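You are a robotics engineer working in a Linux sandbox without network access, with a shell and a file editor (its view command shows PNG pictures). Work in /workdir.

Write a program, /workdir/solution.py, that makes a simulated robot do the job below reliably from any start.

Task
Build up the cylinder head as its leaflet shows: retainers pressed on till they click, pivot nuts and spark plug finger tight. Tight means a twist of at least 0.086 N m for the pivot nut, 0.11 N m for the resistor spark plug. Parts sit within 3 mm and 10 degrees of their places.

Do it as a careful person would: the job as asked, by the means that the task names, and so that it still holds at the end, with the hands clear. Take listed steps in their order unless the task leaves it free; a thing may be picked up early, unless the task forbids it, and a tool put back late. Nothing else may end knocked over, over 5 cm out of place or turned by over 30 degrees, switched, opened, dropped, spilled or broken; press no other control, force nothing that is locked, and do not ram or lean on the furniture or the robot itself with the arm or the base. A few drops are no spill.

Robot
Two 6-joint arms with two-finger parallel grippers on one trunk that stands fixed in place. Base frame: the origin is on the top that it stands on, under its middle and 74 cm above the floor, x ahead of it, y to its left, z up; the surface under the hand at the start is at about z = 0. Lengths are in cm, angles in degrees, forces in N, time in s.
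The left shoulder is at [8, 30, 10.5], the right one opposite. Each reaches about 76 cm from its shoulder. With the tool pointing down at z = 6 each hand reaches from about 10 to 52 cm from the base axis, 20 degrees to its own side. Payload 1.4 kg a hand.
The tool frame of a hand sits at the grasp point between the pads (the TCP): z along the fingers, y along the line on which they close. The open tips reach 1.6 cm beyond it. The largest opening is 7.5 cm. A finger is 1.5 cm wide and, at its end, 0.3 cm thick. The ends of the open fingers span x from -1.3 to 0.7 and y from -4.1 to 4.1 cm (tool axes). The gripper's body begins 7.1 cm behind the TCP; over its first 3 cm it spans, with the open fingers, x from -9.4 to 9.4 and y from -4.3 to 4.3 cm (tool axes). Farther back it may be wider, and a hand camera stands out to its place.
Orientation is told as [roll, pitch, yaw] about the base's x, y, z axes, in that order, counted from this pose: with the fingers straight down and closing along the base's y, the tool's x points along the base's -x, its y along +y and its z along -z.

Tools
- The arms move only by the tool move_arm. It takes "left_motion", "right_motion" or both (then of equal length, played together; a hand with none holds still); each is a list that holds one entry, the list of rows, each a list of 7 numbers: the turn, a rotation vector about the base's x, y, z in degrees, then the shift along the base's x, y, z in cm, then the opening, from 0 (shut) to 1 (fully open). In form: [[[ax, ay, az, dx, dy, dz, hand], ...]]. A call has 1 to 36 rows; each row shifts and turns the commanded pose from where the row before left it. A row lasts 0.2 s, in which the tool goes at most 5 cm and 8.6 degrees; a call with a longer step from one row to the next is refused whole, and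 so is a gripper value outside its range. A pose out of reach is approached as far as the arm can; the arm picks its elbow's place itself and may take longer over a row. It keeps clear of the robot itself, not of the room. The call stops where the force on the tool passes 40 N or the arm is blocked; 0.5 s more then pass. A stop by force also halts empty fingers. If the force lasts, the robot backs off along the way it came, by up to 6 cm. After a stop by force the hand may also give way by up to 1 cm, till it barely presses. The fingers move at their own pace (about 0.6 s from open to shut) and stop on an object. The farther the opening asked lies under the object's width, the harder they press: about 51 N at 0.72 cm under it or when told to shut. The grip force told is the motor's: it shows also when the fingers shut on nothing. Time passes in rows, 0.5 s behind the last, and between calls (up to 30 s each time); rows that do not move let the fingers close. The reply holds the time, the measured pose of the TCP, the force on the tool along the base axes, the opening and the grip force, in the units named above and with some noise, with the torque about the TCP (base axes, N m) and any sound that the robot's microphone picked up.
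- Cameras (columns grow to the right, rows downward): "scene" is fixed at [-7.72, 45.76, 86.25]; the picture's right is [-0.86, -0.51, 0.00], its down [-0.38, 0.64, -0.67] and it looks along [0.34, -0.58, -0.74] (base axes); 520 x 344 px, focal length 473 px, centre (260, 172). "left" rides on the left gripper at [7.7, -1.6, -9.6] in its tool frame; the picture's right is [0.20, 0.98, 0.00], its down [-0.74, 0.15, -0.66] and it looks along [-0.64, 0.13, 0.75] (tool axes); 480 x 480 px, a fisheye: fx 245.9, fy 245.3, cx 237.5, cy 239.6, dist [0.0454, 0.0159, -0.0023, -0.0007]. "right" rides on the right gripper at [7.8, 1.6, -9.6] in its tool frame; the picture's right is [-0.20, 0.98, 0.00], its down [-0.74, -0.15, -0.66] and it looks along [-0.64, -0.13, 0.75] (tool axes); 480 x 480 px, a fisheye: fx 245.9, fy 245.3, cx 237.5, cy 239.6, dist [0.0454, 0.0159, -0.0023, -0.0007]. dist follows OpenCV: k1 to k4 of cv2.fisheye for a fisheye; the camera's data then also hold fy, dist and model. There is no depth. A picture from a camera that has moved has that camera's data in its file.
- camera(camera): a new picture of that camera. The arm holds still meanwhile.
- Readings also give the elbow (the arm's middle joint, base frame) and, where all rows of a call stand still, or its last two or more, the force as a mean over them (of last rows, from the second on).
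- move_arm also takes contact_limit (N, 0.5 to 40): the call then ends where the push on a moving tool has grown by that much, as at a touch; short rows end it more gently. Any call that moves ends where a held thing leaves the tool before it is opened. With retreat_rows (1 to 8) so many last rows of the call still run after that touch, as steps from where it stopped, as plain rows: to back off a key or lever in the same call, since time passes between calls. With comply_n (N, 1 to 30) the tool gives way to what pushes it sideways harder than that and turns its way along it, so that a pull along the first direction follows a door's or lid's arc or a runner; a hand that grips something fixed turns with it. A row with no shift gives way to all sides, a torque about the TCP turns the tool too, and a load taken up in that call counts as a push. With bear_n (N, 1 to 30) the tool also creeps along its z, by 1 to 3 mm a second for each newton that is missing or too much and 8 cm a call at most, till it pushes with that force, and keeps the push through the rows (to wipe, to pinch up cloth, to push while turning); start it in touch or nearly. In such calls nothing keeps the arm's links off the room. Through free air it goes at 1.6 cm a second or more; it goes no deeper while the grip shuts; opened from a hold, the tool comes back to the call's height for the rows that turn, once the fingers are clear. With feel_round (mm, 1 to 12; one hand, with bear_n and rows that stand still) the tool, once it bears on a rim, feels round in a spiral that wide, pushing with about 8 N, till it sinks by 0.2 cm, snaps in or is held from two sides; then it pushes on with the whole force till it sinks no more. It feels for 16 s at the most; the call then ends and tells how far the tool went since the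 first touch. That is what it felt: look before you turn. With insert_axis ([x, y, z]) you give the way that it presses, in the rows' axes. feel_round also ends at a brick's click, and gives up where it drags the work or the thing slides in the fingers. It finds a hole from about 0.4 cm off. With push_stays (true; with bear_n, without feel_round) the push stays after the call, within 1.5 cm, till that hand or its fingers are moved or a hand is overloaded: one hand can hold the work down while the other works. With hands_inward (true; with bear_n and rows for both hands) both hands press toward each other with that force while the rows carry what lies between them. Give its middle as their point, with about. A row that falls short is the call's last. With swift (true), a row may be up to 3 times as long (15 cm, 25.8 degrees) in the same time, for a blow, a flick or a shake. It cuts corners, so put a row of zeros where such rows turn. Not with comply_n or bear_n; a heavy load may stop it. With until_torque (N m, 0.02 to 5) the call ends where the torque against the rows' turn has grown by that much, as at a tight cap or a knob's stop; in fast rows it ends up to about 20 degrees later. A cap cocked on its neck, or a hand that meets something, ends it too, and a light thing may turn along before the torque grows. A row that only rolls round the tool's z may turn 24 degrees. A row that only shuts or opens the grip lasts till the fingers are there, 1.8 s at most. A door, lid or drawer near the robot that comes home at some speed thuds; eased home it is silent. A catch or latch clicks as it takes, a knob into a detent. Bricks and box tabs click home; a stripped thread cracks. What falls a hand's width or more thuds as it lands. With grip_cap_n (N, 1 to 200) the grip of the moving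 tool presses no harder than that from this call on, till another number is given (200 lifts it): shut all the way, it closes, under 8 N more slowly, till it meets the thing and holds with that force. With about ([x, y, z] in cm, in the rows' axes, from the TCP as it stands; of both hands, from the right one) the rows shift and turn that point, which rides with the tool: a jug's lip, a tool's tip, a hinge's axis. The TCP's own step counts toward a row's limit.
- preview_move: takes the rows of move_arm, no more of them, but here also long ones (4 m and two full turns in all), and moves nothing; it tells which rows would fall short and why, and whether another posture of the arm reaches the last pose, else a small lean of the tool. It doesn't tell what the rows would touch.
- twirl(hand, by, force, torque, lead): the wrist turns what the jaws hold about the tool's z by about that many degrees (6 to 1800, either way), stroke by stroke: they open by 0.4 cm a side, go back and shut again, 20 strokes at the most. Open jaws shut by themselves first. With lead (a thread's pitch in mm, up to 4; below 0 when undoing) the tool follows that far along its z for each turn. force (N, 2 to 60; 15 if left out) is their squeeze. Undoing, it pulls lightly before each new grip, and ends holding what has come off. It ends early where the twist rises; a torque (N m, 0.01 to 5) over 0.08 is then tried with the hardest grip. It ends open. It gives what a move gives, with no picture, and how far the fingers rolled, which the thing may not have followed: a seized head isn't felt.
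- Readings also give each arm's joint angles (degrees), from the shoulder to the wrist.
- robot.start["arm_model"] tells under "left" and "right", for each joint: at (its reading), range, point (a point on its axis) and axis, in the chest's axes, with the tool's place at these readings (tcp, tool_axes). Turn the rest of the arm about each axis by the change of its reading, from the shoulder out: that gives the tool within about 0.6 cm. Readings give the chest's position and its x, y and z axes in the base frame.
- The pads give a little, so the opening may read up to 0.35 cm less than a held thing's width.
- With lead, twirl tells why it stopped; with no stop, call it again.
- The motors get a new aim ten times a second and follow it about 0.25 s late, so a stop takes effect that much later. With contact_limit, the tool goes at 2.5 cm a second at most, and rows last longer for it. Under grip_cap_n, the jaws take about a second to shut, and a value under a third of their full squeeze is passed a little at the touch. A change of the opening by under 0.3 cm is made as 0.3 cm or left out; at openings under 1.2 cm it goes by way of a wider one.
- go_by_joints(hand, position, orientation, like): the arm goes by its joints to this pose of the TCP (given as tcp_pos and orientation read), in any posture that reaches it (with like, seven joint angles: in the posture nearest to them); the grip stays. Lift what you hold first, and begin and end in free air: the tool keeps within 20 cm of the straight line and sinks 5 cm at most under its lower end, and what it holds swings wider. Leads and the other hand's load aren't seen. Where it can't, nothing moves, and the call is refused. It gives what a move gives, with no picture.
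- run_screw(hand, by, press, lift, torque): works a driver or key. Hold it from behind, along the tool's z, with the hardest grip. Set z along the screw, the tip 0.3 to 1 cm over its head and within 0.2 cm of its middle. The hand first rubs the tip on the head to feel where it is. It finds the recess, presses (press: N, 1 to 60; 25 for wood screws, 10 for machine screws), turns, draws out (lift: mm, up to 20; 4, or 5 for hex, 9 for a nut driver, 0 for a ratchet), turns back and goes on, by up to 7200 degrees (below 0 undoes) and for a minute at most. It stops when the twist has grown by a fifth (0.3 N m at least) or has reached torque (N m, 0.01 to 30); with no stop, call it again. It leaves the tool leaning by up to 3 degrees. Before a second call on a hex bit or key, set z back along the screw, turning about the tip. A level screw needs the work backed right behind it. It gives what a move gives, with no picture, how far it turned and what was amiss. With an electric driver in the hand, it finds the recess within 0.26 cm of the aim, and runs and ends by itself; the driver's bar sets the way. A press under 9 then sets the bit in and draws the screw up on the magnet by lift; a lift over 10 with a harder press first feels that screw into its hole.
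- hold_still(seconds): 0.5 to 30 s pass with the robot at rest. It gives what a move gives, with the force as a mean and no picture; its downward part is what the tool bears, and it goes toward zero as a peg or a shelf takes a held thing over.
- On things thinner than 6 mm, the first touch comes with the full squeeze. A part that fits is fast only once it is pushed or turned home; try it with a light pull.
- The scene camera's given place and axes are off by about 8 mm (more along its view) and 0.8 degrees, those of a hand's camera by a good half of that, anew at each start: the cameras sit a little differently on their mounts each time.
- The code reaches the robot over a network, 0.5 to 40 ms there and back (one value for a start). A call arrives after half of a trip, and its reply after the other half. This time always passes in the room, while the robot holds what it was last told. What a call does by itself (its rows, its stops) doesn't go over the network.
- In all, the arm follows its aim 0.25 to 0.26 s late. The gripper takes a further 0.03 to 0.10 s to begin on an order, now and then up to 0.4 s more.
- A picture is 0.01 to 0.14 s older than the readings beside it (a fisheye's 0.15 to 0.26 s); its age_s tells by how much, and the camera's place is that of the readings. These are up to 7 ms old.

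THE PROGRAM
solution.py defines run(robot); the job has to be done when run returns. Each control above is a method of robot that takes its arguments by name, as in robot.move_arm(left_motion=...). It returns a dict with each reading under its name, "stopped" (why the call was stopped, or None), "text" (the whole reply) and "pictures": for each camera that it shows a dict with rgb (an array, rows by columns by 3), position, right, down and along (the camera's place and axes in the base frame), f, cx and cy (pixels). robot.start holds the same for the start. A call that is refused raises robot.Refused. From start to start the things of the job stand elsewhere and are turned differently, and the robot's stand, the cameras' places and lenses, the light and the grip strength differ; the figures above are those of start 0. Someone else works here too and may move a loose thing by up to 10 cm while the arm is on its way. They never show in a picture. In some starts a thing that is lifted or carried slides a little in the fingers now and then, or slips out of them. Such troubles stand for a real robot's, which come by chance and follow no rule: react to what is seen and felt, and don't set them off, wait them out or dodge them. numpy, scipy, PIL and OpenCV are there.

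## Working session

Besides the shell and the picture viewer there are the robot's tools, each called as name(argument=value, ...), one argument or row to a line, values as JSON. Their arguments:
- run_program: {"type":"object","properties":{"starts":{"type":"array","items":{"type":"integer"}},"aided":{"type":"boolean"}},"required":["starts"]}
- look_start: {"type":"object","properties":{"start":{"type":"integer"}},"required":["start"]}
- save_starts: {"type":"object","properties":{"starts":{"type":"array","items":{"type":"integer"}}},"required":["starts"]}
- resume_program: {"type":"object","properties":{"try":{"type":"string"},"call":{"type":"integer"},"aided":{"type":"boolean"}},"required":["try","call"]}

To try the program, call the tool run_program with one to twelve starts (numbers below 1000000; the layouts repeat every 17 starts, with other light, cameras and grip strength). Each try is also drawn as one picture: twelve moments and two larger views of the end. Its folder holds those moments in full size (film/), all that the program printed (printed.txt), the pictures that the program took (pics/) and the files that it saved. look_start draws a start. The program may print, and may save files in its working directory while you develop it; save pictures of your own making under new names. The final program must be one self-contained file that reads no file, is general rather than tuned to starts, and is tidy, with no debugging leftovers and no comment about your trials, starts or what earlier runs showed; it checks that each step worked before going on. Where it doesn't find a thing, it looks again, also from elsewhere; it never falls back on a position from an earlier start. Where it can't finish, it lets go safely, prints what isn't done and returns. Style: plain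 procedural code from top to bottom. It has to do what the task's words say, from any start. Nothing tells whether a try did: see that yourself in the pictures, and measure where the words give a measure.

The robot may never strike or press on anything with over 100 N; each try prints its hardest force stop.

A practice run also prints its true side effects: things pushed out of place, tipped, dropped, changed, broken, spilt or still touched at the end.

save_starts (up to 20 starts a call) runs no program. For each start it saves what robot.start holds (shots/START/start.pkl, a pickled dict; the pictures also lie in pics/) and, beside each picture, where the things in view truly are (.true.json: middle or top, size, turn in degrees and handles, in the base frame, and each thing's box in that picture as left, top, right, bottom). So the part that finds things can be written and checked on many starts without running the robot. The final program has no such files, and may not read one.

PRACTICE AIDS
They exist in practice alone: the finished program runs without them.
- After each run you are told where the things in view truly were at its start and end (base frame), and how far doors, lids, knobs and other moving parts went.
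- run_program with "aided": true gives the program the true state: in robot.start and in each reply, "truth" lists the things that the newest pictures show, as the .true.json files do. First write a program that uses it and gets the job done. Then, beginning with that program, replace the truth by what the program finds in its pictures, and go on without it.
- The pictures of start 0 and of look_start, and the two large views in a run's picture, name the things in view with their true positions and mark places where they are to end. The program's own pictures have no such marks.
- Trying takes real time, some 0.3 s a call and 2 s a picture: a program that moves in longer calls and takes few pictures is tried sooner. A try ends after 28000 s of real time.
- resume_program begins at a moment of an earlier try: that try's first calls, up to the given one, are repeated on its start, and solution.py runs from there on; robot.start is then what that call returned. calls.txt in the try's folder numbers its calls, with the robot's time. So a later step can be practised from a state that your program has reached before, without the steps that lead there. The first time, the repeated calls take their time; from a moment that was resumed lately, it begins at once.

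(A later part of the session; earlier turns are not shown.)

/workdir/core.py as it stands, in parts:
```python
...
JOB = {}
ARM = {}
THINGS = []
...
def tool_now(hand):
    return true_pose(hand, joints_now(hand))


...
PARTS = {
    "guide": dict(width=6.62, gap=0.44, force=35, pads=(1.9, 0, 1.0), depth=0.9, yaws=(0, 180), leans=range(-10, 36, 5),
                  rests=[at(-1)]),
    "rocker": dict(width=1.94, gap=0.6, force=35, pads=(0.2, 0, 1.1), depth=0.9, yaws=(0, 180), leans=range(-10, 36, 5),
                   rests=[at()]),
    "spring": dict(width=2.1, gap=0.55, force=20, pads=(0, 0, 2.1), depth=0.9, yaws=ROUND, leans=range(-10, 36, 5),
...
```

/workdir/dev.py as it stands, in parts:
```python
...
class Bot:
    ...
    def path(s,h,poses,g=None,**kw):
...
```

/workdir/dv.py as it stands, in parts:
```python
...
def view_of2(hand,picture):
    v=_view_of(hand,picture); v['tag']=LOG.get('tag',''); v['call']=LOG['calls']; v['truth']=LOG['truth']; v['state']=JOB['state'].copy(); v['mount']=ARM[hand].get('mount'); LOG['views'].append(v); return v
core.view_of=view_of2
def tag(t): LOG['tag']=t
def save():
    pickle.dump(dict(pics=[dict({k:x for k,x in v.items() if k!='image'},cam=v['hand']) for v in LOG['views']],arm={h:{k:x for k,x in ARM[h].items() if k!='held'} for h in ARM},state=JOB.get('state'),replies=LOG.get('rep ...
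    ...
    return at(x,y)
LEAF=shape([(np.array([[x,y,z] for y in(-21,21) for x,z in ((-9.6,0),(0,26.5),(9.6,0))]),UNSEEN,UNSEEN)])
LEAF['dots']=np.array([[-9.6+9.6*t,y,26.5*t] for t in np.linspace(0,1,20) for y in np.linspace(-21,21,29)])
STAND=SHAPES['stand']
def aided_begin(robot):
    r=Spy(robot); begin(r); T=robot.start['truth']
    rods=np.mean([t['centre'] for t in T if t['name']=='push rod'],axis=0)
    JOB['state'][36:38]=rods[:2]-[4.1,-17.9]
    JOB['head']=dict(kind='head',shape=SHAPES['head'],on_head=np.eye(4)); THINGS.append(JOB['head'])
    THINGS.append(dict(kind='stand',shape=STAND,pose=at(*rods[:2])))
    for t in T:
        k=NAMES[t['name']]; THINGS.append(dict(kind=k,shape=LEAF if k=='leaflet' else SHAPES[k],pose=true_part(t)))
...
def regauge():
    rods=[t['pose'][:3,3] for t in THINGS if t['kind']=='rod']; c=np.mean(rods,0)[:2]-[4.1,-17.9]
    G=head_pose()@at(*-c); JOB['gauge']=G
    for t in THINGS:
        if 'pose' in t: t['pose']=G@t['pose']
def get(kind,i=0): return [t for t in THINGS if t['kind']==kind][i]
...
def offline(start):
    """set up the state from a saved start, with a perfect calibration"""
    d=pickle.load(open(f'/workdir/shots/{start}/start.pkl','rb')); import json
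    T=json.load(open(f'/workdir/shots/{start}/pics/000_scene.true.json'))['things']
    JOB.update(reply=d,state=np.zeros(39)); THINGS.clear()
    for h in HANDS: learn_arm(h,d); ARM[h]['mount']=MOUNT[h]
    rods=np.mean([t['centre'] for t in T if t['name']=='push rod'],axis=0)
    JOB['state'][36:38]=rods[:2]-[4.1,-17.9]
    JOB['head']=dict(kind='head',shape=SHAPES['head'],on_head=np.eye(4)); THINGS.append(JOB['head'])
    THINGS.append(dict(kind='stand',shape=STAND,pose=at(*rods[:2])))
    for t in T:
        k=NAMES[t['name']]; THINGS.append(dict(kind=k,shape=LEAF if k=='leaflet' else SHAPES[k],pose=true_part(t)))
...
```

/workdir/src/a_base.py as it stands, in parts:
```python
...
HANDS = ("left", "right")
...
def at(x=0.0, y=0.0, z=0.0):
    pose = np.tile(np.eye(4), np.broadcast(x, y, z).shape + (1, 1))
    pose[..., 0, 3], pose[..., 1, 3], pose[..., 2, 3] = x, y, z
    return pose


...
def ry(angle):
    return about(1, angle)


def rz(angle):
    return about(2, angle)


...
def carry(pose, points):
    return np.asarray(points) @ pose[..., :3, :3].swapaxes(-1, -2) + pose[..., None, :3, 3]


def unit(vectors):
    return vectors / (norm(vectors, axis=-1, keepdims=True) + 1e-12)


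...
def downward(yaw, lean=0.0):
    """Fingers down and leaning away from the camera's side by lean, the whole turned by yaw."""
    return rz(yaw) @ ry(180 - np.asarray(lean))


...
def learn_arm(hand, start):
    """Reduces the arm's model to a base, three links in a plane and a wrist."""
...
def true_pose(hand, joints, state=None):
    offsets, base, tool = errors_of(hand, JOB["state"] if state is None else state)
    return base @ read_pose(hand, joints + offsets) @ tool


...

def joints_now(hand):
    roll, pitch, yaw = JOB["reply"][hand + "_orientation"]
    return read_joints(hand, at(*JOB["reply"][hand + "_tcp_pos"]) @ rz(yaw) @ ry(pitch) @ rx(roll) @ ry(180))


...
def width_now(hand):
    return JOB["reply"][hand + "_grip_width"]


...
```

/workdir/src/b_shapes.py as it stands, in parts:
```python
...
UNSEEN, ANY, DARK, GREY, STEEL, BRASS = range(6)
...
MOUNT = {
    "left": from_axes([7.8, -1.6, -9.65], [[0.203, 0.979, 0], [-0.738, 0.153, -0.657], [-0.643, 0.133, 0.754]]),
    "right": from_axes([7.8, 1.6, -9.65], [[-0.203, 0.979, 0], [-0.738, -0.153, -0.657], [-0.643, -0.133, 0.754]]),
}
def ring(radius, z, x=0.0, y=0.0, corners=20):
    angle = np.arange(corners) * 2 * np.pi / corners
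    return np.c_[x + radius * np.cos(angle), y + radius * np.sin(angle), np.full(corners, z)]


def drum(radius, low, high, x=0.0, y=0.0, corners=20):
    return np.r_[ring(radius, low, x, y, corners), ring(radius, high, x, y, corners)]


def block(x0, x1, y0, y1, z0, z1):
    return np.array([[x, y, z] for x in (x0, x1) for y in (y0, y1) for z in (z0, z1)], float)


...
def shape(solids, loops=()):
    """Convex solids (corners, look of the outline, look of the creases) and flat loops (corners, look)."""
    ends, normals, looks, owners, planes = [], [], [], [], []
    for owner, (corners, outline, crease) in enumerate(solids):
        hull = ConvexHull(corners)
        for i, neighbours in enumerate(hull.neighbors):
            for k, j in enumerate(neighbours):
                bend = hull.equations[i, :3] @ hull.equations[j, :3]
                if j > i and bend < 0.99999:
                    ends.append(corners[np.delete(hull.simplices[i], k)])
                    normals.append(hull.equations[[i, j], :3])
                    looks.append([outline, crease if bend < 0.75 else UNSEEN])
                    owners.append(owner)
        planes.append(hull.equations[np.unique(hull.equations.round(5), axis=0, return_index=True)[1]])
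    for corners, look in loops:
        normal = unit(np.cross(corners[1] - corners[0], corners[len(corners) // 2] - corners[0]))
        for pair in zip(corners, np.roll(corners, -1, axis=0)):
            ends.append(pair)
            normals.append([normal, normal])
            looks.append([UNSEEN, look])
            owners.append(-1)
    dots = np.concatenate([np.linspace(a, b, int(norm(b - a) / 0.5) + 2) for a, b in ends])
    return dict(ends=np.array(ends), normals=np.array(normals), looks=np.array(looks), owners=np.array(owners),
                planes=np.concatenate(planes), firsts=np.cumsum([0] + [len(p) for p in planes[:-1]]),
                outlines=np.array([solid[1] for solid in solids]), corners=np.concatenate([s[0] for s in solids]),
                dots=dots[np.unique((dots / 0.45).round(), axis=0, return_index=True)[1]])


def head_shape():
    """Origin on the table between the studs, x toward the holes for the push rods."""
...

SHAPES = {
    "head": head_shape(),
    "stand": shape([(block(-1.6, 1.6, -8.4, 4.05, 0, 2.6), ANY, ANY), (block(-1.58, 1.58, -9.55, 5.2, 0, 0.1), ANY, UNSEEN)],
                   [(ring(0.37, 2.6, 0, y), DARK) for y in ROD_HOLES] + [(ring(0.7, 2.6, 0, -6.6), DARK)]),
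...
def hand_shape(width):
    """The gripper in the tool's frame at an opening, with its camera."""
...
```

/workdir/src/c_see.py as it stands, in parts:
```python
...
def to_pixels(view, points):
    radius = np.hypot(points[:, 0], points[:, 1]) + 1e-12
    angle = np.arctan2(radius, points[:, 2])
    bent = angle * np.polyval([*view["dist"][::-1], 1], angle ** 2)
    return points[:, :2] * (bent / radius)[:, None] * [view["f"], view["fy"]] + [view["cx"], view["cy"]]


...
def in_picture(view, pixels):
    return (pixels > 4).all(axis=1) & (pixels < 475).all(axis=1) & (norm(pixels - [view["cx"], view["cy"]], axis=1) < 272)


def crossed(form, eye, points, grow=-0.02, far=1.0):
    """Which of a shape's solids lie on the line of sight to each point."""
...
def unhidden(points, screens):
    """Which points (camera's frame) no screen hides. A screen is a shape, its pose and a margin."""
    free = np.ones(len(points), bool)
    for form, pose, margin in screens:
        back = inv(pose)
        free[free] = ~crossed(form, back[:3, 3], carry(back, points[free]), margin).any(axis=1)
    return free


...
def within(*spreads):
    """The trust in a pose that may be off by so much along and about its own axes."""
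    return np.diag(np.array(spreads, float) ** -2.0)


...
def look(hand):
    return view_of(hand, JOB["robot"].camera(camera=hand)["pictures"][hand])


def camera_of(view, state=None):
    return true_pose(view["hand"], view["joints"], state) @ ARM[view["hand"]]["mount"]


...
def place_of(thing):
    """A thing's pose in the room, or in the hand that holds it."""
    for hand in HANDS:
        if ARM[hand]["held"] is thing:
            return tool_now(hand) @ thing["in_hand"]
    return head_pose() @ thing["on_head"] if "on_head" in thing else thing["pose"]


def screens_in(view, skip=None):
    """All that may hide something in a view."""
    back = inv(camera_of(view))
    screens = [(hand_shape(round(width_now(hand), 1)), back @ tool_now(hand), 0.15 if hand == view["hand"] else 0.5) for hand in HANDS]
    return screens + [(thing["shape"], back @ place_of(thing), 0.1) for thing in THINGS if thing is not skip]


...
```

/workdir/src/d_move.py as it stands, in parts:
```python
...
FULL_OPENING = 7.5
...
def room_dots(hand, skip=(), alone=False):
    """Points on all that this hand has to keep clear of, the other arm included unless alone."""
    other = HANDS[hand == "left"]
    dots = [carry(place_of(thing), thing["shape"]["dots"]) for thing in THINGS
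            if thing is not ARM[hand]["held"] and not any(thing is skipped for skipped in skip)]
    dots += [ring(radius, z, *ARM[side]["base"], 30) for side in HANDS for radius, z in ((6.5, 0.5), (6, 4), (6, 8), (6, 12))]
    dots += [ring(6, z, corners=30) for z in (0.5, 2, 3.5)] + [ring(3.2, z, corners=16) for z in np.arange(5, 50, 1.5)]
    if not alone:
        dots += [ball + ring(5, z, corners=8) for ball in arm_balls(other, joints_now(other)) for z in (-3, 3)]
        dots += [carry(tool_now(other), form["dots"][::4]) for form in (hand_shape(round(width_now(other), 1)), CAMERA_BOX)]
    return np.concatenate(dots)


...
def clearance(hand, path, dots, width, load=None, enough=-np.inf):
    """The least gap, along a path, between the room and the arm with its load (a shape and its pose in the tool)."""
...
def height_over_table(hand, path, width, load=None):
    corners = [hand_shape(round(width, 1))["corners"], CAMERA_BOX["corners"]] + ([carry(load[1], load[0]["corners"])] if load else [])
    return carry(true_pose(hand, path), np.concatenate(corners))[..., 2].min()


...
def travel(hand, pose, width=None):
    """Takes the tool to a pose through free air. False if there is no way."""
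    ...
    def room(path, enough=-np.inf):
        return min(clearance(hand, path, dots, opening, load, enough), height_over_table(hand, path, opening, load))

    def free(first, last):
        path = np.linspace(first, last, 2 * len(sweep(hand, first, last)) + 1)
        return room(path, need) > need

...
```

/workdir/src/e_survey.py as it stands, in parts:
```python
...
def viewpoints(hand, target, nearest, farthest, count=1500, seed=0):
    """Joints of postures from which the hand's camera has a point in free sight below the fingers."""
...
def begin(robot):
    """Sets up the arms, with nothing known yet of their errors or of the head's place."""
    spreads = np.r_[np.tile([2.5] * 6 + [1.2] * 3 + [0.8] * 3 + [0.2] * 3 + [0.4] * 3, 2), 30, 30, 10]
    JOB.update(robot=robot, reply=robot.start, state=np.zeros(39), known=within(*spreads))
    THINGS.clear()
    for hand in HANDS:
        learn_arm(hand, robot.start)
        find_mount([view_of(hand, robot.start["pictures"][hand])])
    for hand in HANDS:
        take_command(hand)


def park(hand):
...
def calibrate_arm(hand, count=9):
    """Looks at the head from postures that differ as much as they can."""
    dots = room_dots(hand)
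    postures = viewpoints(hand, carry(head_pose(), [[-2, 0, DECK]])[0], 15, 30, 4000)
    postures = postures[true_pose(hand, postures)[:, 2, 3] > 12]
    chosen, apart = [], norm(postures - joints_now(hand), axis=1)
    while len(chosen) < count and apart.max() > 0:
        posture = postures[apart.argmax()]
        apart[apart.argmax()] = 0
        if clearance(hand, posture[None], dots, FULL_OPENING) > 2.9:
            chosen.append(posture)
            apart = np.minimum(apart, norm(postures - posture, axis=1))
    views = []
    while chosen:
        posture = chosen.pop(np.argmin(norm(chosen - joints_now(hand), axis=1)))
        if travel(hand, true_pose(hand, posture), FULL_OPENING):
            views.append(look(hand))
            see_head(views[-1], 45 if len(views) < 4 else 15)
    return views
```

View /workdir/v/a.png

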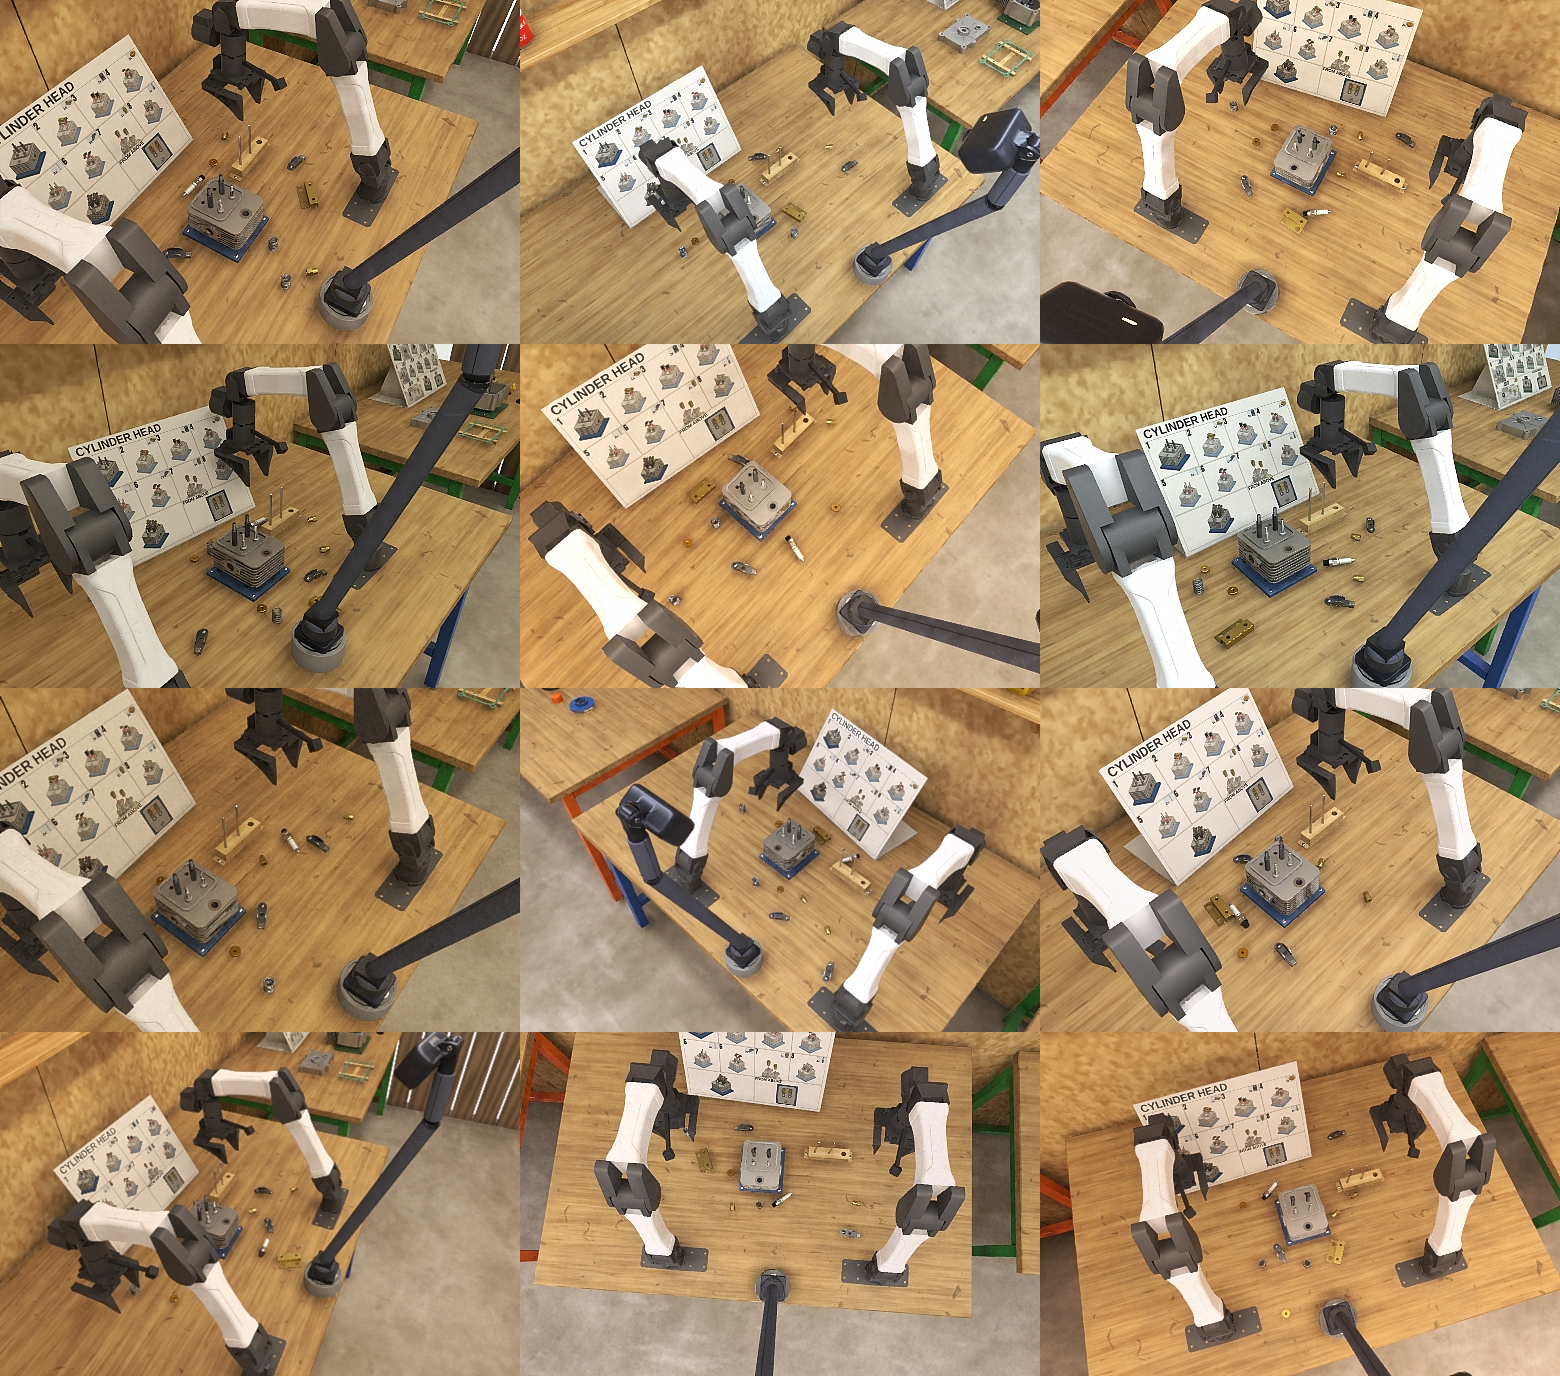

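```bash
cd /workdir && cat > t7.py <<'EOF'
from dv import *
import json
for s in range(17):
    offline(s); T=json.load(open(f'/workdir/shots/{s}/pics/000_scene.true.json'))['things']
    L=[t for t in T if 'leaflet' in t['name']][0]
    print(s,JOB['state'][36:38],L['centre'],L['yaw'],ARM['left']['base'],ARM['right']['base'],JOB['reply']['chest position'],tool_now('left')[:3,3],tool_now('right')[:3,3],len(T))
print(ARM['left']['limits'],ARM['left']['links'],ARM['left']['shoulder'],ARM['left']['tip'])
P=np.array([ (offline(s),[t['pose'][:2,3] for t in THINGS if t['kind'] in PARTS and t['kind']!='rod'])[1]+[[np.nan]*2]*0 for s in range(17)],dtype=object)
A=np.array([p for q in P for p in q],float); print(A.min(0),A.max(0))
im=np.full((700,1100,3),255,np.uint8)
for x,y in A: cv2.circle(im,(int(550-y*10),int(620-x*10)),6,(0,0,255),-1)
for x,y,r in((6,30,6.5),(6,-30,6.5),(0,0,6)): cv2.circle(im,(int(550-y*10),int(620-x*10)),int(r*10),(0,0,0),2)
cv2.imwrite('v/a.png',im)
EOF
rm -f v/a.png; python3 t7.py
```

```text
0 [32. -4.] [61.7, -1.3, 13.3] -89.0 [ 6.   30.01] [  6.   -29.99] [-0.0, 0.01, 10.5] [39.76 29.52 12.05] [ 39.42 -29.52  12.12] 13
1 [37. 16.] [65.0, 20.7, 13.3] -90.0 [ 5.99 29.99] [  5.99 -30.01] [-0.01, -0.01, 10.5] [39.68 29.49 11.29] [ 39.67 -29.52  11.9 ] 13
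2 [37.  6.] [65.4, 13.9, 13.3] -82.0 [ 6.   30.01] [  6.   -29.99] [0.0, 0.01, 10.52] [39.73 29.54 11.17] [ 39.83 -29.52  11.86] 13
3 [27. -9.] [54.2, -12.2, 13.3] -97.0 [ 6.01 30.02] [  6.01 -29.98] [0.01, 0.02, 10.5] [39.22 29.49 11.44] [ 39.52 -29.53  12.04] 13
4 [37. -4.] [64.4, -3.2, 13.3] -98.0 [ 6.01 30.  ] [  6.01 -30.  ] [0.01, -0.0, 10.49] [39.61 29.57 11.36] [ 39.73 -29.57  11.96] 13
5 [37. -4.] [60.4, -11.3, 13.3] -88.0 [ 6. 30.] [  6. -30.] [-0.0, -0.0, 10.51] [39.3  29.53 11.41] [ 39.68 -29.57  11.97] 13
6 [37.  6.] [65.2, 4.4, 13.3] -85.0 [ 5.98 30.02] [  5.98 -29.98] [-0.02, 0.02, 10.5] [39.83 29.56 11.27] [ 39.73 -29.49  11.89] 13
7 [37. 16.] [65.2, 14.1, 13.3] -100.0 [ 6.   29.99] [  6.   -30.01] [-0.0, -0.01, 10.51] [39.73 29.49 11.67] [ 39.34 -29.52  12.36] 13
8 [37. -4.] [64.4, -8.2, 13.3] -85.0 [ 6.01 30.  ] [  6.01 -30.  ] [0.01, 0.0, 10.49] [39.34 29.61 11.43] [ 39.78 -29.51  12.01] 13
9 [37. -4.] [63.8, -9.0, 13.3] -94.0 [ 6.01 30.01] [  6.01 -29.99] [0.01, 0.01, 10.51] [39.74 29.48 11.07] [ 39.85 -29.51  11.94] 13
10 [37.  6.] [65.7, 9.8, 13.3] -94.0 [ 5.99 30.  ] [  5.99 -30.  ] [-0.01, 0.0, 10.51] [39.8  29.53 11.3 ] [ 39.68 -29.52  11.92] 13
11 [32.  1.] [56.9, 14.0, 13.3] -88.0 [ 6.   30.01] [  6.   -29.99] [0.0, 0.01, 10.51] [39.73 29.47 11.13] [ 39.7  -29.52  11.9 ] 13
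12 [ 37.   -14.05] [59.6, -25.5, 13.3] -81.0 [ 6.   29.99] [  6.   -30.01] [0.0, -0.01, 10.51] [39.62 29.58 11.55] [ 22.9  -50.54  12.09] 13
13 [27.  6.] [51.1, -3.1, 13.3] -91.0 [ 6.   29.99] [  6.   -30.01] [0.0, -0.01, 10.5] [39.82 29.53 10.49] [ 39.76 -29.55  11.95] 13
14 [37. -4.] [61.1, 7.6, 13.3] -87.0 [ 6.   30.01] [  6.   -29.99] [-0.0, 0.01, 10.5] [39.55 29.49 11.34] [ 39.77 -29.5   11.99] 12
15 [37. 16.] [65.6, 8.8, 13.3] -80.0 [ 5.99 30.  ] [  5.99 -30.  ] [-0.01, 0.0, 10.52] [39.26 29.52 11.34] [ 39.72 -29.55  11.9 ] 13
16 [37.  1.] [66.0, -4.2, 13.3] -98.0 [ 5.99 30.  ] [  5.99 -30.  ] [-0.01, 0.0, 10.51] [39.53 29.53 10.7 ] [ 39.87 -29.57  12.09] 13
[[-173.    148.  ]
 [ -88.    118.  ]
 [ -11.74  161.26]
 [ -74.25  101.75]
 [ -88.     88.  ]
 [-118.    118.  ]] [26.41 25.22  7.4 ] [ 2.   10.51] [[ 1.    0.    0.    4.4 ]
 [ 0.    1.    0.   -0.  ]
 [ 0.    0.    1.   16.64]
 [ 0.    0.    0.    1.  ]]
[ -0.6 -49.8] [54.44 41.2 ]
```

View /workdir/v/a.png

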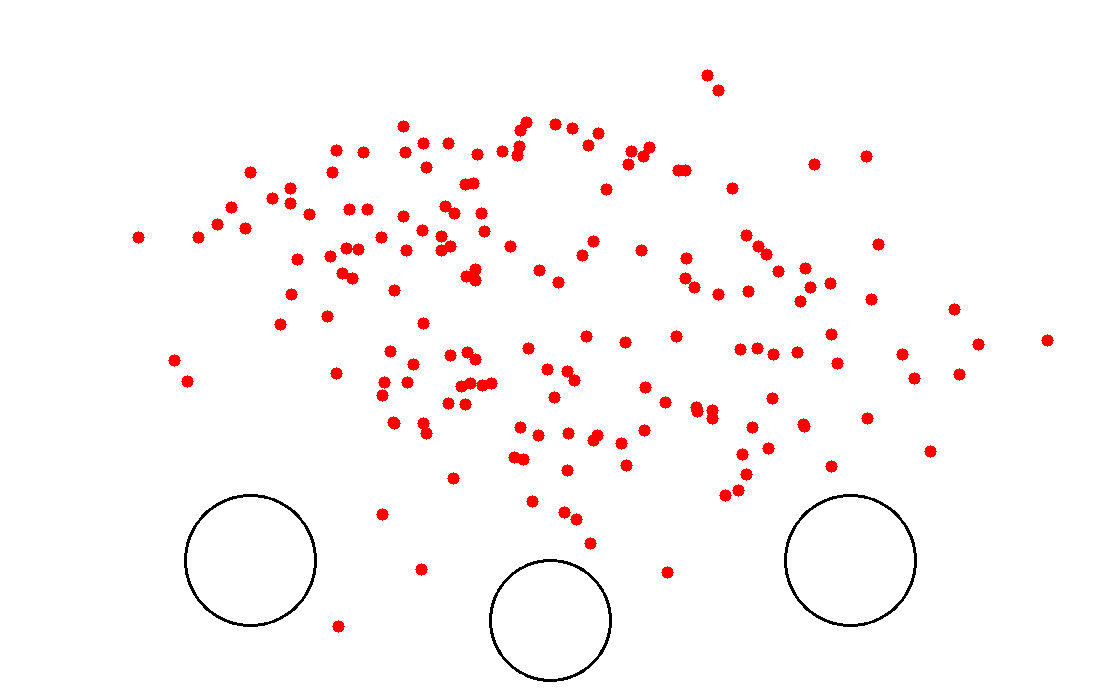

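```bash
cd /workdir && cat > t8.py <<'EOF'
from dv import *
out=[]
for s in (10,2,4,11):
    p=pickle.load(open(f'shots/{s}/start.pkl','rb'))['pictures']['scene']
    X,Y=np.meshgrid(np.arange(85,-20,-.2),np.arange(75,-75,-.2),indexing='ij'); P=np.stack([X,Y,0*X],-1)-p['position']
    u=p['cx']+p['f']*(P@p['right'])/(P@p['along']); v=p['cy']+p['f']*(P@p['down'])/(P@p['along'])
    im=cv2.remap(p['rgb'][:,:,::-1].copy(),u.astype('f4'),v.astype('f4'),cv2.INTER_CUBIC)
    for x in range(-10,85,10): cv2.line(im,(0,int((85-x)*5)),(750,int((85-x)*5)),(0,255,0) if x else (0,0,255),1)
    for y in range(-70,75,10): cv2.line(im,(int((75-y)*5),0),(int((75-y)*5),525),(0,255,0) if y else (0,0,255),1)
    out.append(im)
cv2.imwrite('v/a.png',np.vstack([np.hstack(out[:2]),np.hstack(out[2:])]))
EOF
rm -f v/a.png; python3 t8.py
```

```text
(no output)
```

View /workdir/v/a.png

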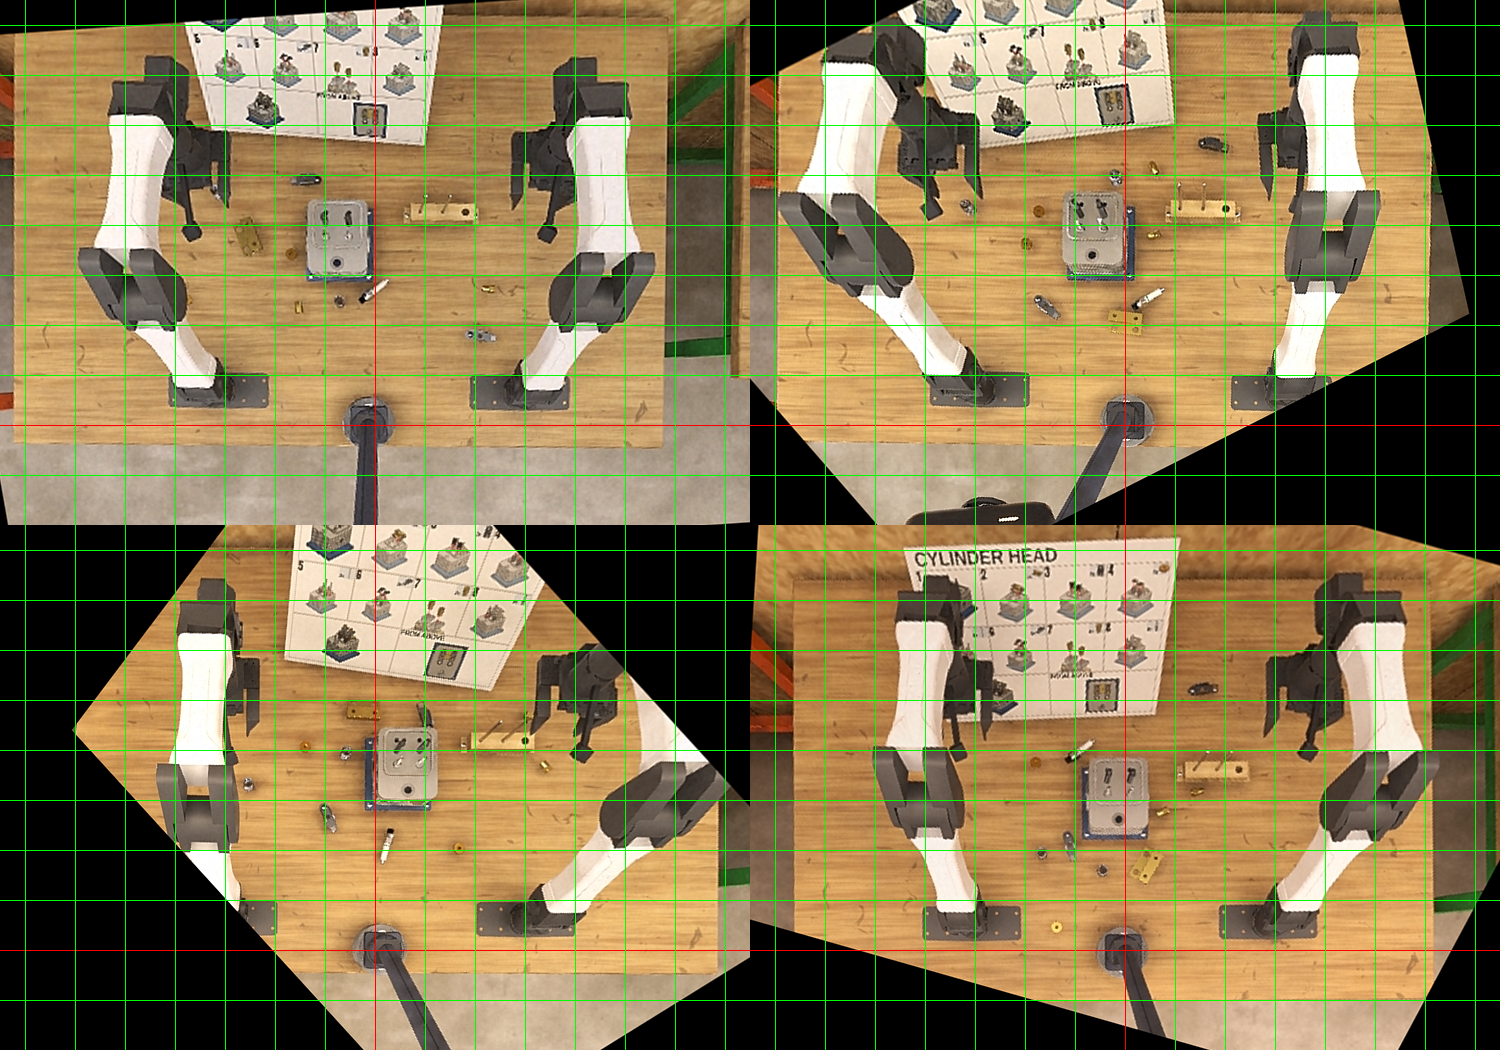

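```bash
cd /workdir && python3 - <<'EOF'
import re
def sub(f,a,b,n=1):
    s=open(f).read(); assert a in s,(f,a); open(f,'w').write(s.replace(a,b,n))
# shapes: bounding ball, fixtures, leaflet
sub('src/b_shapes.py','''    dots = np.concatenate([np.linspace(a, b, int(norm(b - a) / 0.5) + 2) for a, b in ends])
    return dict(ends=np.array(ends), normals=np.array(normals), looks=np.array(looks), owners=np.array(owners),
                planes=np.concatenate(planes), firsts=np.cumsum([0] + [len(p) for p in planes[:-1]]),
                outlines=np.array([solid[1] for solid in solids]), corners=np.concatenate([s[0] for s in solids]),
                dots=dots[np.unique((dots / 0.45).round(), axis=0, return_index=True)[1]])
''','''    dots = np.concatenate([np.linspace(a, b, int(norm(b - a) / 0.5) + 2) for a, b in ends])
    middle = (dots.min(axis=0) + dots.max(axis=0)) / 2
    return dict(ends=np.array(ends), normals=np.array(normals), looks=np.array(looks), owners=np.array(owners),
                planes=np.concatenate(planes), firsts=np.cumsum([0] + [len(p) for p in planes[:-1]]),
                outlines=np.array([solid[1] for solid in solids]), corners=np.concatenate([s[0] for s in solids]),
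                dots=dots[np.unique((dots / 0.45).round(), axis=0, return_index=True)[1]],
                middle=middle, radius=norm(dots - middle, axis=1).max())
''')
sub('src/b_shapes.py','''SHAPES = {
    "head": head_shape(),
''','''def leaflet_shape():
    """An easel of card; x points away from the reader."""
    corners = np.array([[x, y, z] for y in (-21, 21) for x, z in ((-9.6, 0), (0, 26.5), (9.6, 0))])
    form = shape([(corners, UNSEEN, UNSEEN)], [(corners[[0, 1, 4, 3]], GREY)])
    front = np.linspace(np.linspace(corners[0], corners[1], 20), np.linspace(corners[3], corners[4], 20), 29)
    return dict(form, dots=np.r_[form["dots"], front.reshape(-1, 3)])


SHAPES = {
    "head": head_shape(),
    "leaflet": leaflet_shape(),
    "shoulder": shape([(block(-3.6, 3.6, -10, 10, 0, 0.8), UNSEEN, UNSEEN), (drum(5.2, 0, 14), UNSEEN, UNSEEN)]),
    "mast": shape([(drum(5.4, 0, 3.5), UNSEEN, UNSEEN), (drum(3.2, 0, 50, corners=12), UNSEEN, UNSEEN)]),
    "link": shape([(block(-4.5, 4.5, -4.5, 4.5, -4, 30), UNSEEN, UNSEEN)]),
''')
sub('src/c_see.py','''    angle = np.arctan2(radius, points[:, 2])
''','''    angle = np.arctan2(radius, points[:, 2]).clip(0, 1.9)
''')
sub('src/c_see.py','''    free = np.ones(len(points), bool)
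    for form, pose, margin in screens:
        back = inv(pose)
        free[free] = ~crossed(form, back[:3, 3], carry(back, points[free]), margin).any(axis=1)
    return free
''','''    free, rays = np.ones(len(points), bool), unit(points)
    for form, pose, margin in screens:
        back, middle = inv(pose), carry(pose, [form["middle"]])[0]
        near = free & (norm(middle - rays * (rays @ middle).clip(0)[:, None], axis=1) < form["radius"] + 2 * abs(margin))
        if near.any():
            free[near] = ~crossed(form, back[:3, 3], carry(back, points[near]), margin).any(axis=1)
    return free
''')
sub('src/c_see.py','''def screens_in(view, skip=None):
    """All that may hide something in a view."""
    back = inv(camera_of(view))
    screens = [(hand_shape(round(width_now(hand), 1)), back @ tool_now(hand), 0.15 if hand == view["hand"] else 0.5) for hand in HANDS]
    return screens + [(thing["shape"], back @ place_of(thing), 0.1) for thing in THINGS if thing is not skip]
''','''def link_poses(hand, joints):
    shoulder = at(*ARM[hand]["base"]) @ rz(joints[0]) @ at(ARM[hand]["shoulder"][0], 0, ARM[hand]["shoulder"][1]) @ ry(joints[1])
    return shoulder, shoulder @ at(z=ARM[hand]["links"][0]) @ ry(joints[2])


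def screens_in(view, skip=None, margin=0.1):
    """All that may hide something in a view."""
    hand, other, back = view["hand"], other_than(view["hand"]), inv(camera_of(view))
    screens = [(hand_shape(round(view["width"], 1)), inv(ARM[hand]["mount"]), 0.15 + margin / 4),
               (hand_shape(round(width_now(other), 1)), back @ tool_now(other), 0.5 + 2 * margin)]
    screens += [(SHAPES["link"], back @ pose, margin) for pose in (*link_poses(other, joints_now(other)), link_poses(hand, view["joints"])[0])]
    return screens + [(thing["shape"], back @ place_of(thing), margin) for thing in THINGS if thing is not skip]
''')
sub('src/a_base.py','''def joints_now(hand):''','''def other_than(hand):
    return HANDS[hand == "left"]


def joints_now(hand):''')
sub('src/d_move.py','''    other = HANDS[hand == "left"]
''','''    other = other_than(hand)
''')
sub('src/d_move.py','''    dots += [ring(radius, z, *ARM[side]["base"], 30) for side in HANDS for radius, z in ((6.5, 0.5), (6, 4), (6, 8), (6, 12))]
    dots += [ring(6, z, corners=30) for z in (0.5, 2, 3.5)] + [ring(3.2, z, corners=16) for z in np.arange(5, 50, 1.5)]
''','''    dots += [carry(at(*ARM[side]["base"]), ring(5.5, z, corners=24)) for side in HANDS for z in np.arange(1, 14, 1.5)]
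    dots += [ring(5.4, 2, corners=30)] + [ring(3.2, z, corners=16) for z in np.arange(5, 50, 1.5)]
''')
sub('src/d_move.py','''height_over_table(hand, path, opening, load))
''','''height_over_table(hand, path, opening, load) - JOB["floor"])
''')
sub('src/e_survey.py','''    JOB.update(robot=robot, reply=robot.start, state=np.zeros(39), known=within(*spreads))
    THINGS.clear()
    for hand in HANDS:
        learn_arm(hand, robot.start)
''','''    JOB.update(robot=robot, reply=robot.start, state=np.zeros(39), known=within(*spreads), floor=13)
    THINGS[:] = [dict(kind="mast", shape=SHAPES["mast"], pose=at())]
    for hand in HANDS:
        learn_arm(hand, robot.start)
        THINGS.append(dict(kind="shoulder", shape=SHAPES["shoulder"], pose=at(*ARM[hand]["base"])))
''')
sub('src/e_survey.py','''    postures = postures[true_pose(hand, postures)[:, 2, 3] > 12]
''','''    postures = postures[[height_over_table(hand, posture[None], FULL_OPENING) > JOB["floor"] + 1 for posture in postures]]
''')
open('src/e_survey.py','a').write('''

def table_spots():
    """Points all over the part of the table that the hands reach."""
    spots = np.array([(x, y, 0.7) for x in np.arange(-2, 62, 1.5) for y in np.arange(-54, 55, 1.5)])
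    return spots[np.min([norm(spots[:, :2] - ARM[hand]["base"], axis=1) for hand in HANDS], axis=0) < 54]


def sharpness(view, points):
    """How well a view shows each point on the table, from 0 (hidden or far) to 1."""
    camera = camera_of(view)
    seen = carry(inv(camera), points)
    distance = norm(seen, axis=1)
    merit = ((42 - distance) / 18).clip(0, 1) * (((camera[2, 3] - points[:, 2]) / distance - 0.5) / 0.25).clip(0, 1)
    merit *= in_picture(view, (to_pixels(view, seen) - 240) * 1.08 + 240)
    merit[merit > 0] *= unhidden(seen[merit > 0], screens_in(view, None, 1.0))
    return merit


def next_view(spots, interest):
    """Takes a picture of as many interesting spots as can be seen at once, or gives None."""
    random, offers = JOB["random"], []
    for target in spots[random.choice(len(spots), 8, p=interest / interest.sum())]:
        for hand in HANDS:
            dots = room_dots(hand, alone=True)
            postures = viewpoints(hand, target, JOB["floor"] + 10, JOB["floor"] + 22, 300, random.integers(1 << 30))
            postures = [posture for posture in postures if height_over_table(hand, posture[None], FULL_OPENING) > JOB["floor"] + 1]
            for posture in postures[:8]:
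                view = dict(JOB["robot"].start["pictures"][hand], hand=hand, joints=posture, width=FULL_OPENING)
                offers.append((sharpness(view, spots) ** 2 @ interest, hand, posture, dots))
    for _, hand, posture, dots in sorted(offers, key=lambda offer: -offer[0]):
        if clearance(hand, posture[None], dots, FULL_OPENING) > 2.5:
            park(other_than(hand))
            if travel(hand, true_pose(hand, posture), FULL_OPENING):
                return look(hand)
    return None
''')
sub('src/e_survey.py','floor=13)','floor=13,\n               random=np.random.default_rng(0))')
sub('dv.py',"LEAF=shape(","LEAF0=shape(")
sub('dv.py',"LEAF['dots']=","LEAF=SHAPES['leaflet']; LEAF0['dots']=")
sub('dv.py',"v['mount']=ARM[hand].get('mount');","v['mount']=ARM[hand].get('mount'); v['reply']={a:b for a,b in JOB['reply'].items() if a.startswith(HANDS)};")
sub('dv.py',"JOB.update(reply=d,state=np.zeros(39)); THINGS.clear()\n    for h in HANDS: learn_arm(h,d); ARM[h]['mount']=MOUNT[h]","JOB.update(reply=d,state=np.zeros(39),floor=0); THINGS[:]=[dict(kind='mast',shape=SHAPES['mast'],pose=at())]\n    for h in HANDS: learn_arm(h,d); ARM[h]['mount']=MOUNT[h]; THINGS.append(dict(kind='shoulder',shape=SHAPES['shoulder'],pose=at(*ARM[h]['base'])))")
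EOF
./build.sh
cat > solution.py <<'EOF'
import sys; sys.path.insert(0,'/workdir')
from dv import *
def run(robot):
    try:
        aided_begin(robot); t0=time.process_time()
        for h in HANDS: park(h)
        tag('lookout')
        for h in HANDS:
            s=1 if h=='left' else -1
            for lean,z in ((25,26),(55,32)):
                print(travel(h,at(*ARM[h]['base'])@rz(-s*30)@at(26,0,z)@downward(0,lean),7.5)); look(h)
            park(h)
        tag('cal')
        for h in HANDS:
            V=calibrate_arm(h,7); print(h,np.array([v['head_score'] for v in V])); park(h)
        regauge(); print('cpu',time.process_time()-t0)
        parts=[t for t in THINGS if t['kind'] in PARTS and t['kind']!='rod']; THINGS[:]=[t for t in THINGS if not any(t is p for p in parts)]
        spots=table_spots(); interest=np.ones(len(spots)); tag('survey')
        for n in range(14):
            v=next_view(spots,interest)
            if v is None: print('none'); continue
            m=sharpness(v,spots); interest*=1-.98*m; print(n,v['hand'],camera_of(v)[:3,3],m.sum().round(),interest.mean().round(2),sharpness(v,np.array([p['pose'][:3,3]*[1,1,0]+[0,0,.7] for p in parts])),round(time.process_time()-t0))
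        pickle.dump((JOB['gauge'],robot.start['truth']),open('gauge.pkl','wb'))
    finally: save()
EOF
```

```text
(no output)
```

run_program(
  starts=[17,20],
  aided=true,
)

```text
start 17: the program ran to its end; ended at 161 s after 82 calls; force stops 0; side effects: none; picture: runs/026_start17/film.png
truly, at the start (base frame, cm): push rod guide middle [18.5, -20.9, 0.8], turned 128.0 degrees; valve spring middle [11.9, 1.8, 1.5], turned 93.0 degrees; push rod middle [36.1, -19.7, 6.1], turned -90.0 degrees; rocker arm middle [34.9, 7.4, 0.9], turned -61.0 degrees; valve spring middle [18.5, -4.7, 1.5], turned -126.0 degrees; push rod middle [36.1, -24.1, 6.1], turned -90.0 degrees; rocker arm middle [25.6, -28.9, 0.9], turned -12.0 degrees; spring retainer middle [43.2, -18.2, 0.5], turned 29.0 degrees; pivot nut middle [8.5, -3.3, 0.8], turned 129.0 degrees; spring retainer middle [37.0, 14.4, 0.5], turned -1.0 degrees; pivot nut middle [45.9, -27.5, 0.8], turned 19.0 degrees; resistor spark plug middle [42.7, -9.3, 0.9], turned -6.0 degrees; cylinder head leaflet middle [61.7, -1.3, 13.3], turned -89.0 degrees
truly, at the end (base frame, cm): push rod guide middle [18.5, -20.9, 0.8], turned 128.0 degrees; valve spring middle [11.9, 1.8, 1.5], turned 93.0 degrees; push rod middle [36.1, -19.7, 6.1], turned -90.0 degrees; rocker arm middle [34.9, 7.4, 0.9], turned -61.0 degrees; push rod middle [36.1, -24.1, 6.1], turned -90.0 degrees; rocker arm middle [25.6, -28.9, 0.9], turned -12.0 degrees; spring retainer middle [43.2, -18.2, 0.5], turned 29.0 degrees; pivot nut middle [8.5, -3.3, 0.8], turned 129.0 degrees; spring retainer middle [37.0, 14.4, 0.5], turned -1.0 degrees; pivot nut middle [45.9, -27.5, 0.8], turned 19.0 degrees; resistor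 spark plug middle [42.7, -9.3, 0.9], turned -6.0 degrees
True
True
True
True
left [0.69 0.69 0.67 0.71 0.71 0.67 0.72]
right [0.78 0.74 0.8  0.74 0.74 0.77 0.74]
cpu 3.29832003
0 left [39.99 25.9  28.24] 284.0 0.91 [0.   0.   0.48 0.   0.   0.   0.   0.67 0.   0.  ] 4
1 right [ 14.23 -23.39  24.36] 216.0 0.83 [0.96 0.   0.   0.   0.82 0.   0.   0.   0.03 0.  ] 4
2 right [ 32.52 -34.48  23.29] 203.0 0.77 [0. 0. 0. 0. 0. 0. 0. 0. 0. 0.] 4
3 right [ 14.54 -13.58  26.6 ] 189.0 0.72 [0.   0.66 0.   0.79 0.   0.   0.77 0.   0.   0.  ] 5
4 left [39.23 36.88 23.97] 177.0 0.67 [0. 0. 0. 0. 0. 0. 0. 0. 0. 0.] 5
5 left [12.88 26.65 24.86] 240.0 0.62 [0.   0.32 0.   0.04 0.   0.   0.07 0.16 0.   0.  ] 5
6 right [ 43.11 -29.16  21.93] 122.0 0.58 [0.  0.  0.  0.  0.  1.  0.  0.  0.  0.4] 5
7 left [11.36 30.8  24.63] 187.0 0.52 [0. 0. 0. 0. 0. 0. 0. 0. 0. 0.] 6
8 right [ 12.33 -51.03  27.16] 156.0 0.49 [0. 0. 0. 0. 0. 0. 0. 0. 0. 0.] 6
9 left [37.55 16.57 25.86] 186.0 0.45 [0.   0.14 0.84 0.   0.   0.   0.   0.93 0.   0.39] 6
10 right [ 33.21 -23.05  27.25] 283.0 0.42 [0.69 0.   0.   0.   0.78 0.71 0.   0.   0.67 0.  ] 7
11 left [26.86 36.18 25.74] 172.0 0.4 [0. 0. 0. 0. 0. 0. 0. 0. 0. 0.] 7
12 right [ 37.06 -31.28  25.38] 226.0 0.38 [0. 0. 0. 0. 0. 0. 0. 0. 0. 0.] 7
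13 left [ 24.27 -15.6   21.49] 103.0 0.36 [0. 0. 0. 0. 0. 0. 0. 0. 0. 0.] 7

start 20: the program ran to its end; ended at 166 s after 82 calls; force stops 0; side effects: none; picture: runs/026_start20/film.png
truly, at the start (base frame, cm): push rod guide middle [4.9, -10.8, 0.8], turned -6.0 degrees; valve spring middle [10.8, -1.4, 1.5], turned 171.0 degrees; push rod middle [31.1, -24.7, 6.1], turned -90.0 degrees; rocker arm middle [12.4, -17.7, 0.9], turned -19.0 degrees; valve spring middle [37.0, -9.1, 1.5], turned 74.0 degrees; push rod middle [31.1, -29.1, 6.1], turned -90.0 degrees; rocker arm middle [18.5, 12.5, 0.9], turned -148.0 degrees; spring retainer middle [15.0, -1.7, 0.5], turned -69.0 degrees; pivot nut middle [16.0, -27.2, 0.8], turned 143.0 degrees; spring retainer middle [37.9, -4.3, 0.5], turned -82.0 degrees; pivot nut middle [26.0, -36.3, 0.8], turned -28.0 degrees; resistor spark plug middle [36.1, -25.3, 0.9], turned -7.0 degrees; cylinder head leaflet middle [54.2, -12.2, 13.3], turned -97.0 degrees
truly, at the end (base frame, cm): push rod guide middle [4.9, -10.8, 0.8], turned -6.0 degrees; valve spring middle [10.8, -1.4, 1.5], turned 171.0 degrees; push rod middle [31.1, -24.7, 6.1], turned -90.0 degrees; rocker arm middle [12.4, -17.7, 0.9], turned -19.0 degrees; valve spring middle [37.0, -9.1, 1.5], turned 74.0 degrees; push rod middle [31.1, -29.1, 6.1], turned -90.0 degrees; rocker arm middle [18.5, 12.5, 0.9], turned -148.0 degrees; pivot nut middle [16.0, -27.2, 0.8], turned 143.0 degrees; pivot nut middle [26.0, -36.3, 0.8], turned -28.0 degrees; resistor spark plug middle [36.1, -25.3, 0.9], turned -7.0 degrees
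True
True
True
True
left [0.8  0.77 0.77 0.74 0.81 0.76 0.78]
right [0.67 0.61 0.69 0.62 0.63 0.63 0.63]
cpu 3.5485547509999997
0 left [40.58 24.89 27.37] 297.0 0.9 [0.   0.   0.   0.   0.   0.   0.   0.09 0.   0.  ] 4
1 right [ 33.76 -32.62  26.87] 254.0 0.82 [0.   0.   0.   0.   0.   0.   0.56 0.   0.83 0.  ] 4
2 left [27.07 42.28 25.13] 194.0 0.75 [0. 0. 0. 0. 0. 0. 0. 0. 0. 0.] 5
3 left [27.12  2.29 24.29] 241.0 0.7 [0.   0.   0.   0.   0.84 0.   0.   0.   0.   0.  ] 5
4 right [11.26 16.03 27.93] 276.0 0.64 [0.11 0.54 0.   0.   0.74 0.   0.   0.   0.   0.  ] 5
5 left [15.67 39.42 24.75] 207.0 0.59 [0. 0. 0. 0. 0. 0. 0. 0. 0. 0.] 6
6 right [ 18.47 -35.06  25.52] 177.0 0.55 [0. 0. 0. 0. 0. 0. 0. 0. 0. 0.] 6
7 right [ 10.64 -21.92  21.3 ] 102.0 0.53 [1.   0.59 0.   0.   0.   0.57 0.   0.   0.   0.  ] 6
8 right [ 42.02 -38.36  28.45] 224.0 0.48 [0.   0.   0.   0.   0.   0.   0.   0.   0.58 0.52] 6
9 left [ 33.23 -10.88  27.27] 131.0 0.45 [0.   0.   0.   0.83 0.   0.   0.   0.78 0.   0.72] 7
10 right [  7.86 -22.3   23.28] 190.0 0.43 [0.94 0.   1.   0.   0.   0.5  0.   0.   0.   0.12] 7
11 left [42.05 22.23 23.73] 221.0 0.4 [0. 0. 0. 0. 0. 0. 0. 0. 0. 0.] 7
12 left [22.93 25.15 25.48] 211.0 0.39 [0. 0. 0. 0. 0. 0. 0. 0. 0. 0.] 8
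13 right [ -4.76 -43.24  25.38] 109.0 0.37 [0.   0.   0.   0.   0.   0.   0.   0.   0.02 0.  ] 8
```

```bash
cd /workdir && cat > sv.py <<'EOF'
import sys,pickle,numpy as np,cv2
P=pickle.load(open('runs/'+sys.argv[1]+'/data.pkl','rb'))['pics']
ids=list(eval(sys.argv[2].replace('N',str(len(P))))); cols=int(sys.argv[3])
I=[cv2.putText(P[i]['rgb'][::-1,::-1,::-1].copy() if 0 else P[i]['rgb'][:,:,::-1].copy(),f"{i} {P[i]['tag']} {P[i]['hand']}",(5,470),0,.6,(0,255,0),1) for i in ids]
I+=[0*I[0]]*(-len(I)%cols)
cv2.imwrite('v/a.png',np.vstack([np.hstack(I[k:k+cols]) for k in range(0,len(I),cols)]))
EOF
rm -f v/a.png; python3 sv.py 026_start17 "[2,3,4,5,20,21,22,23,24,26,29,30]" 4
```

```text
(no output)
```

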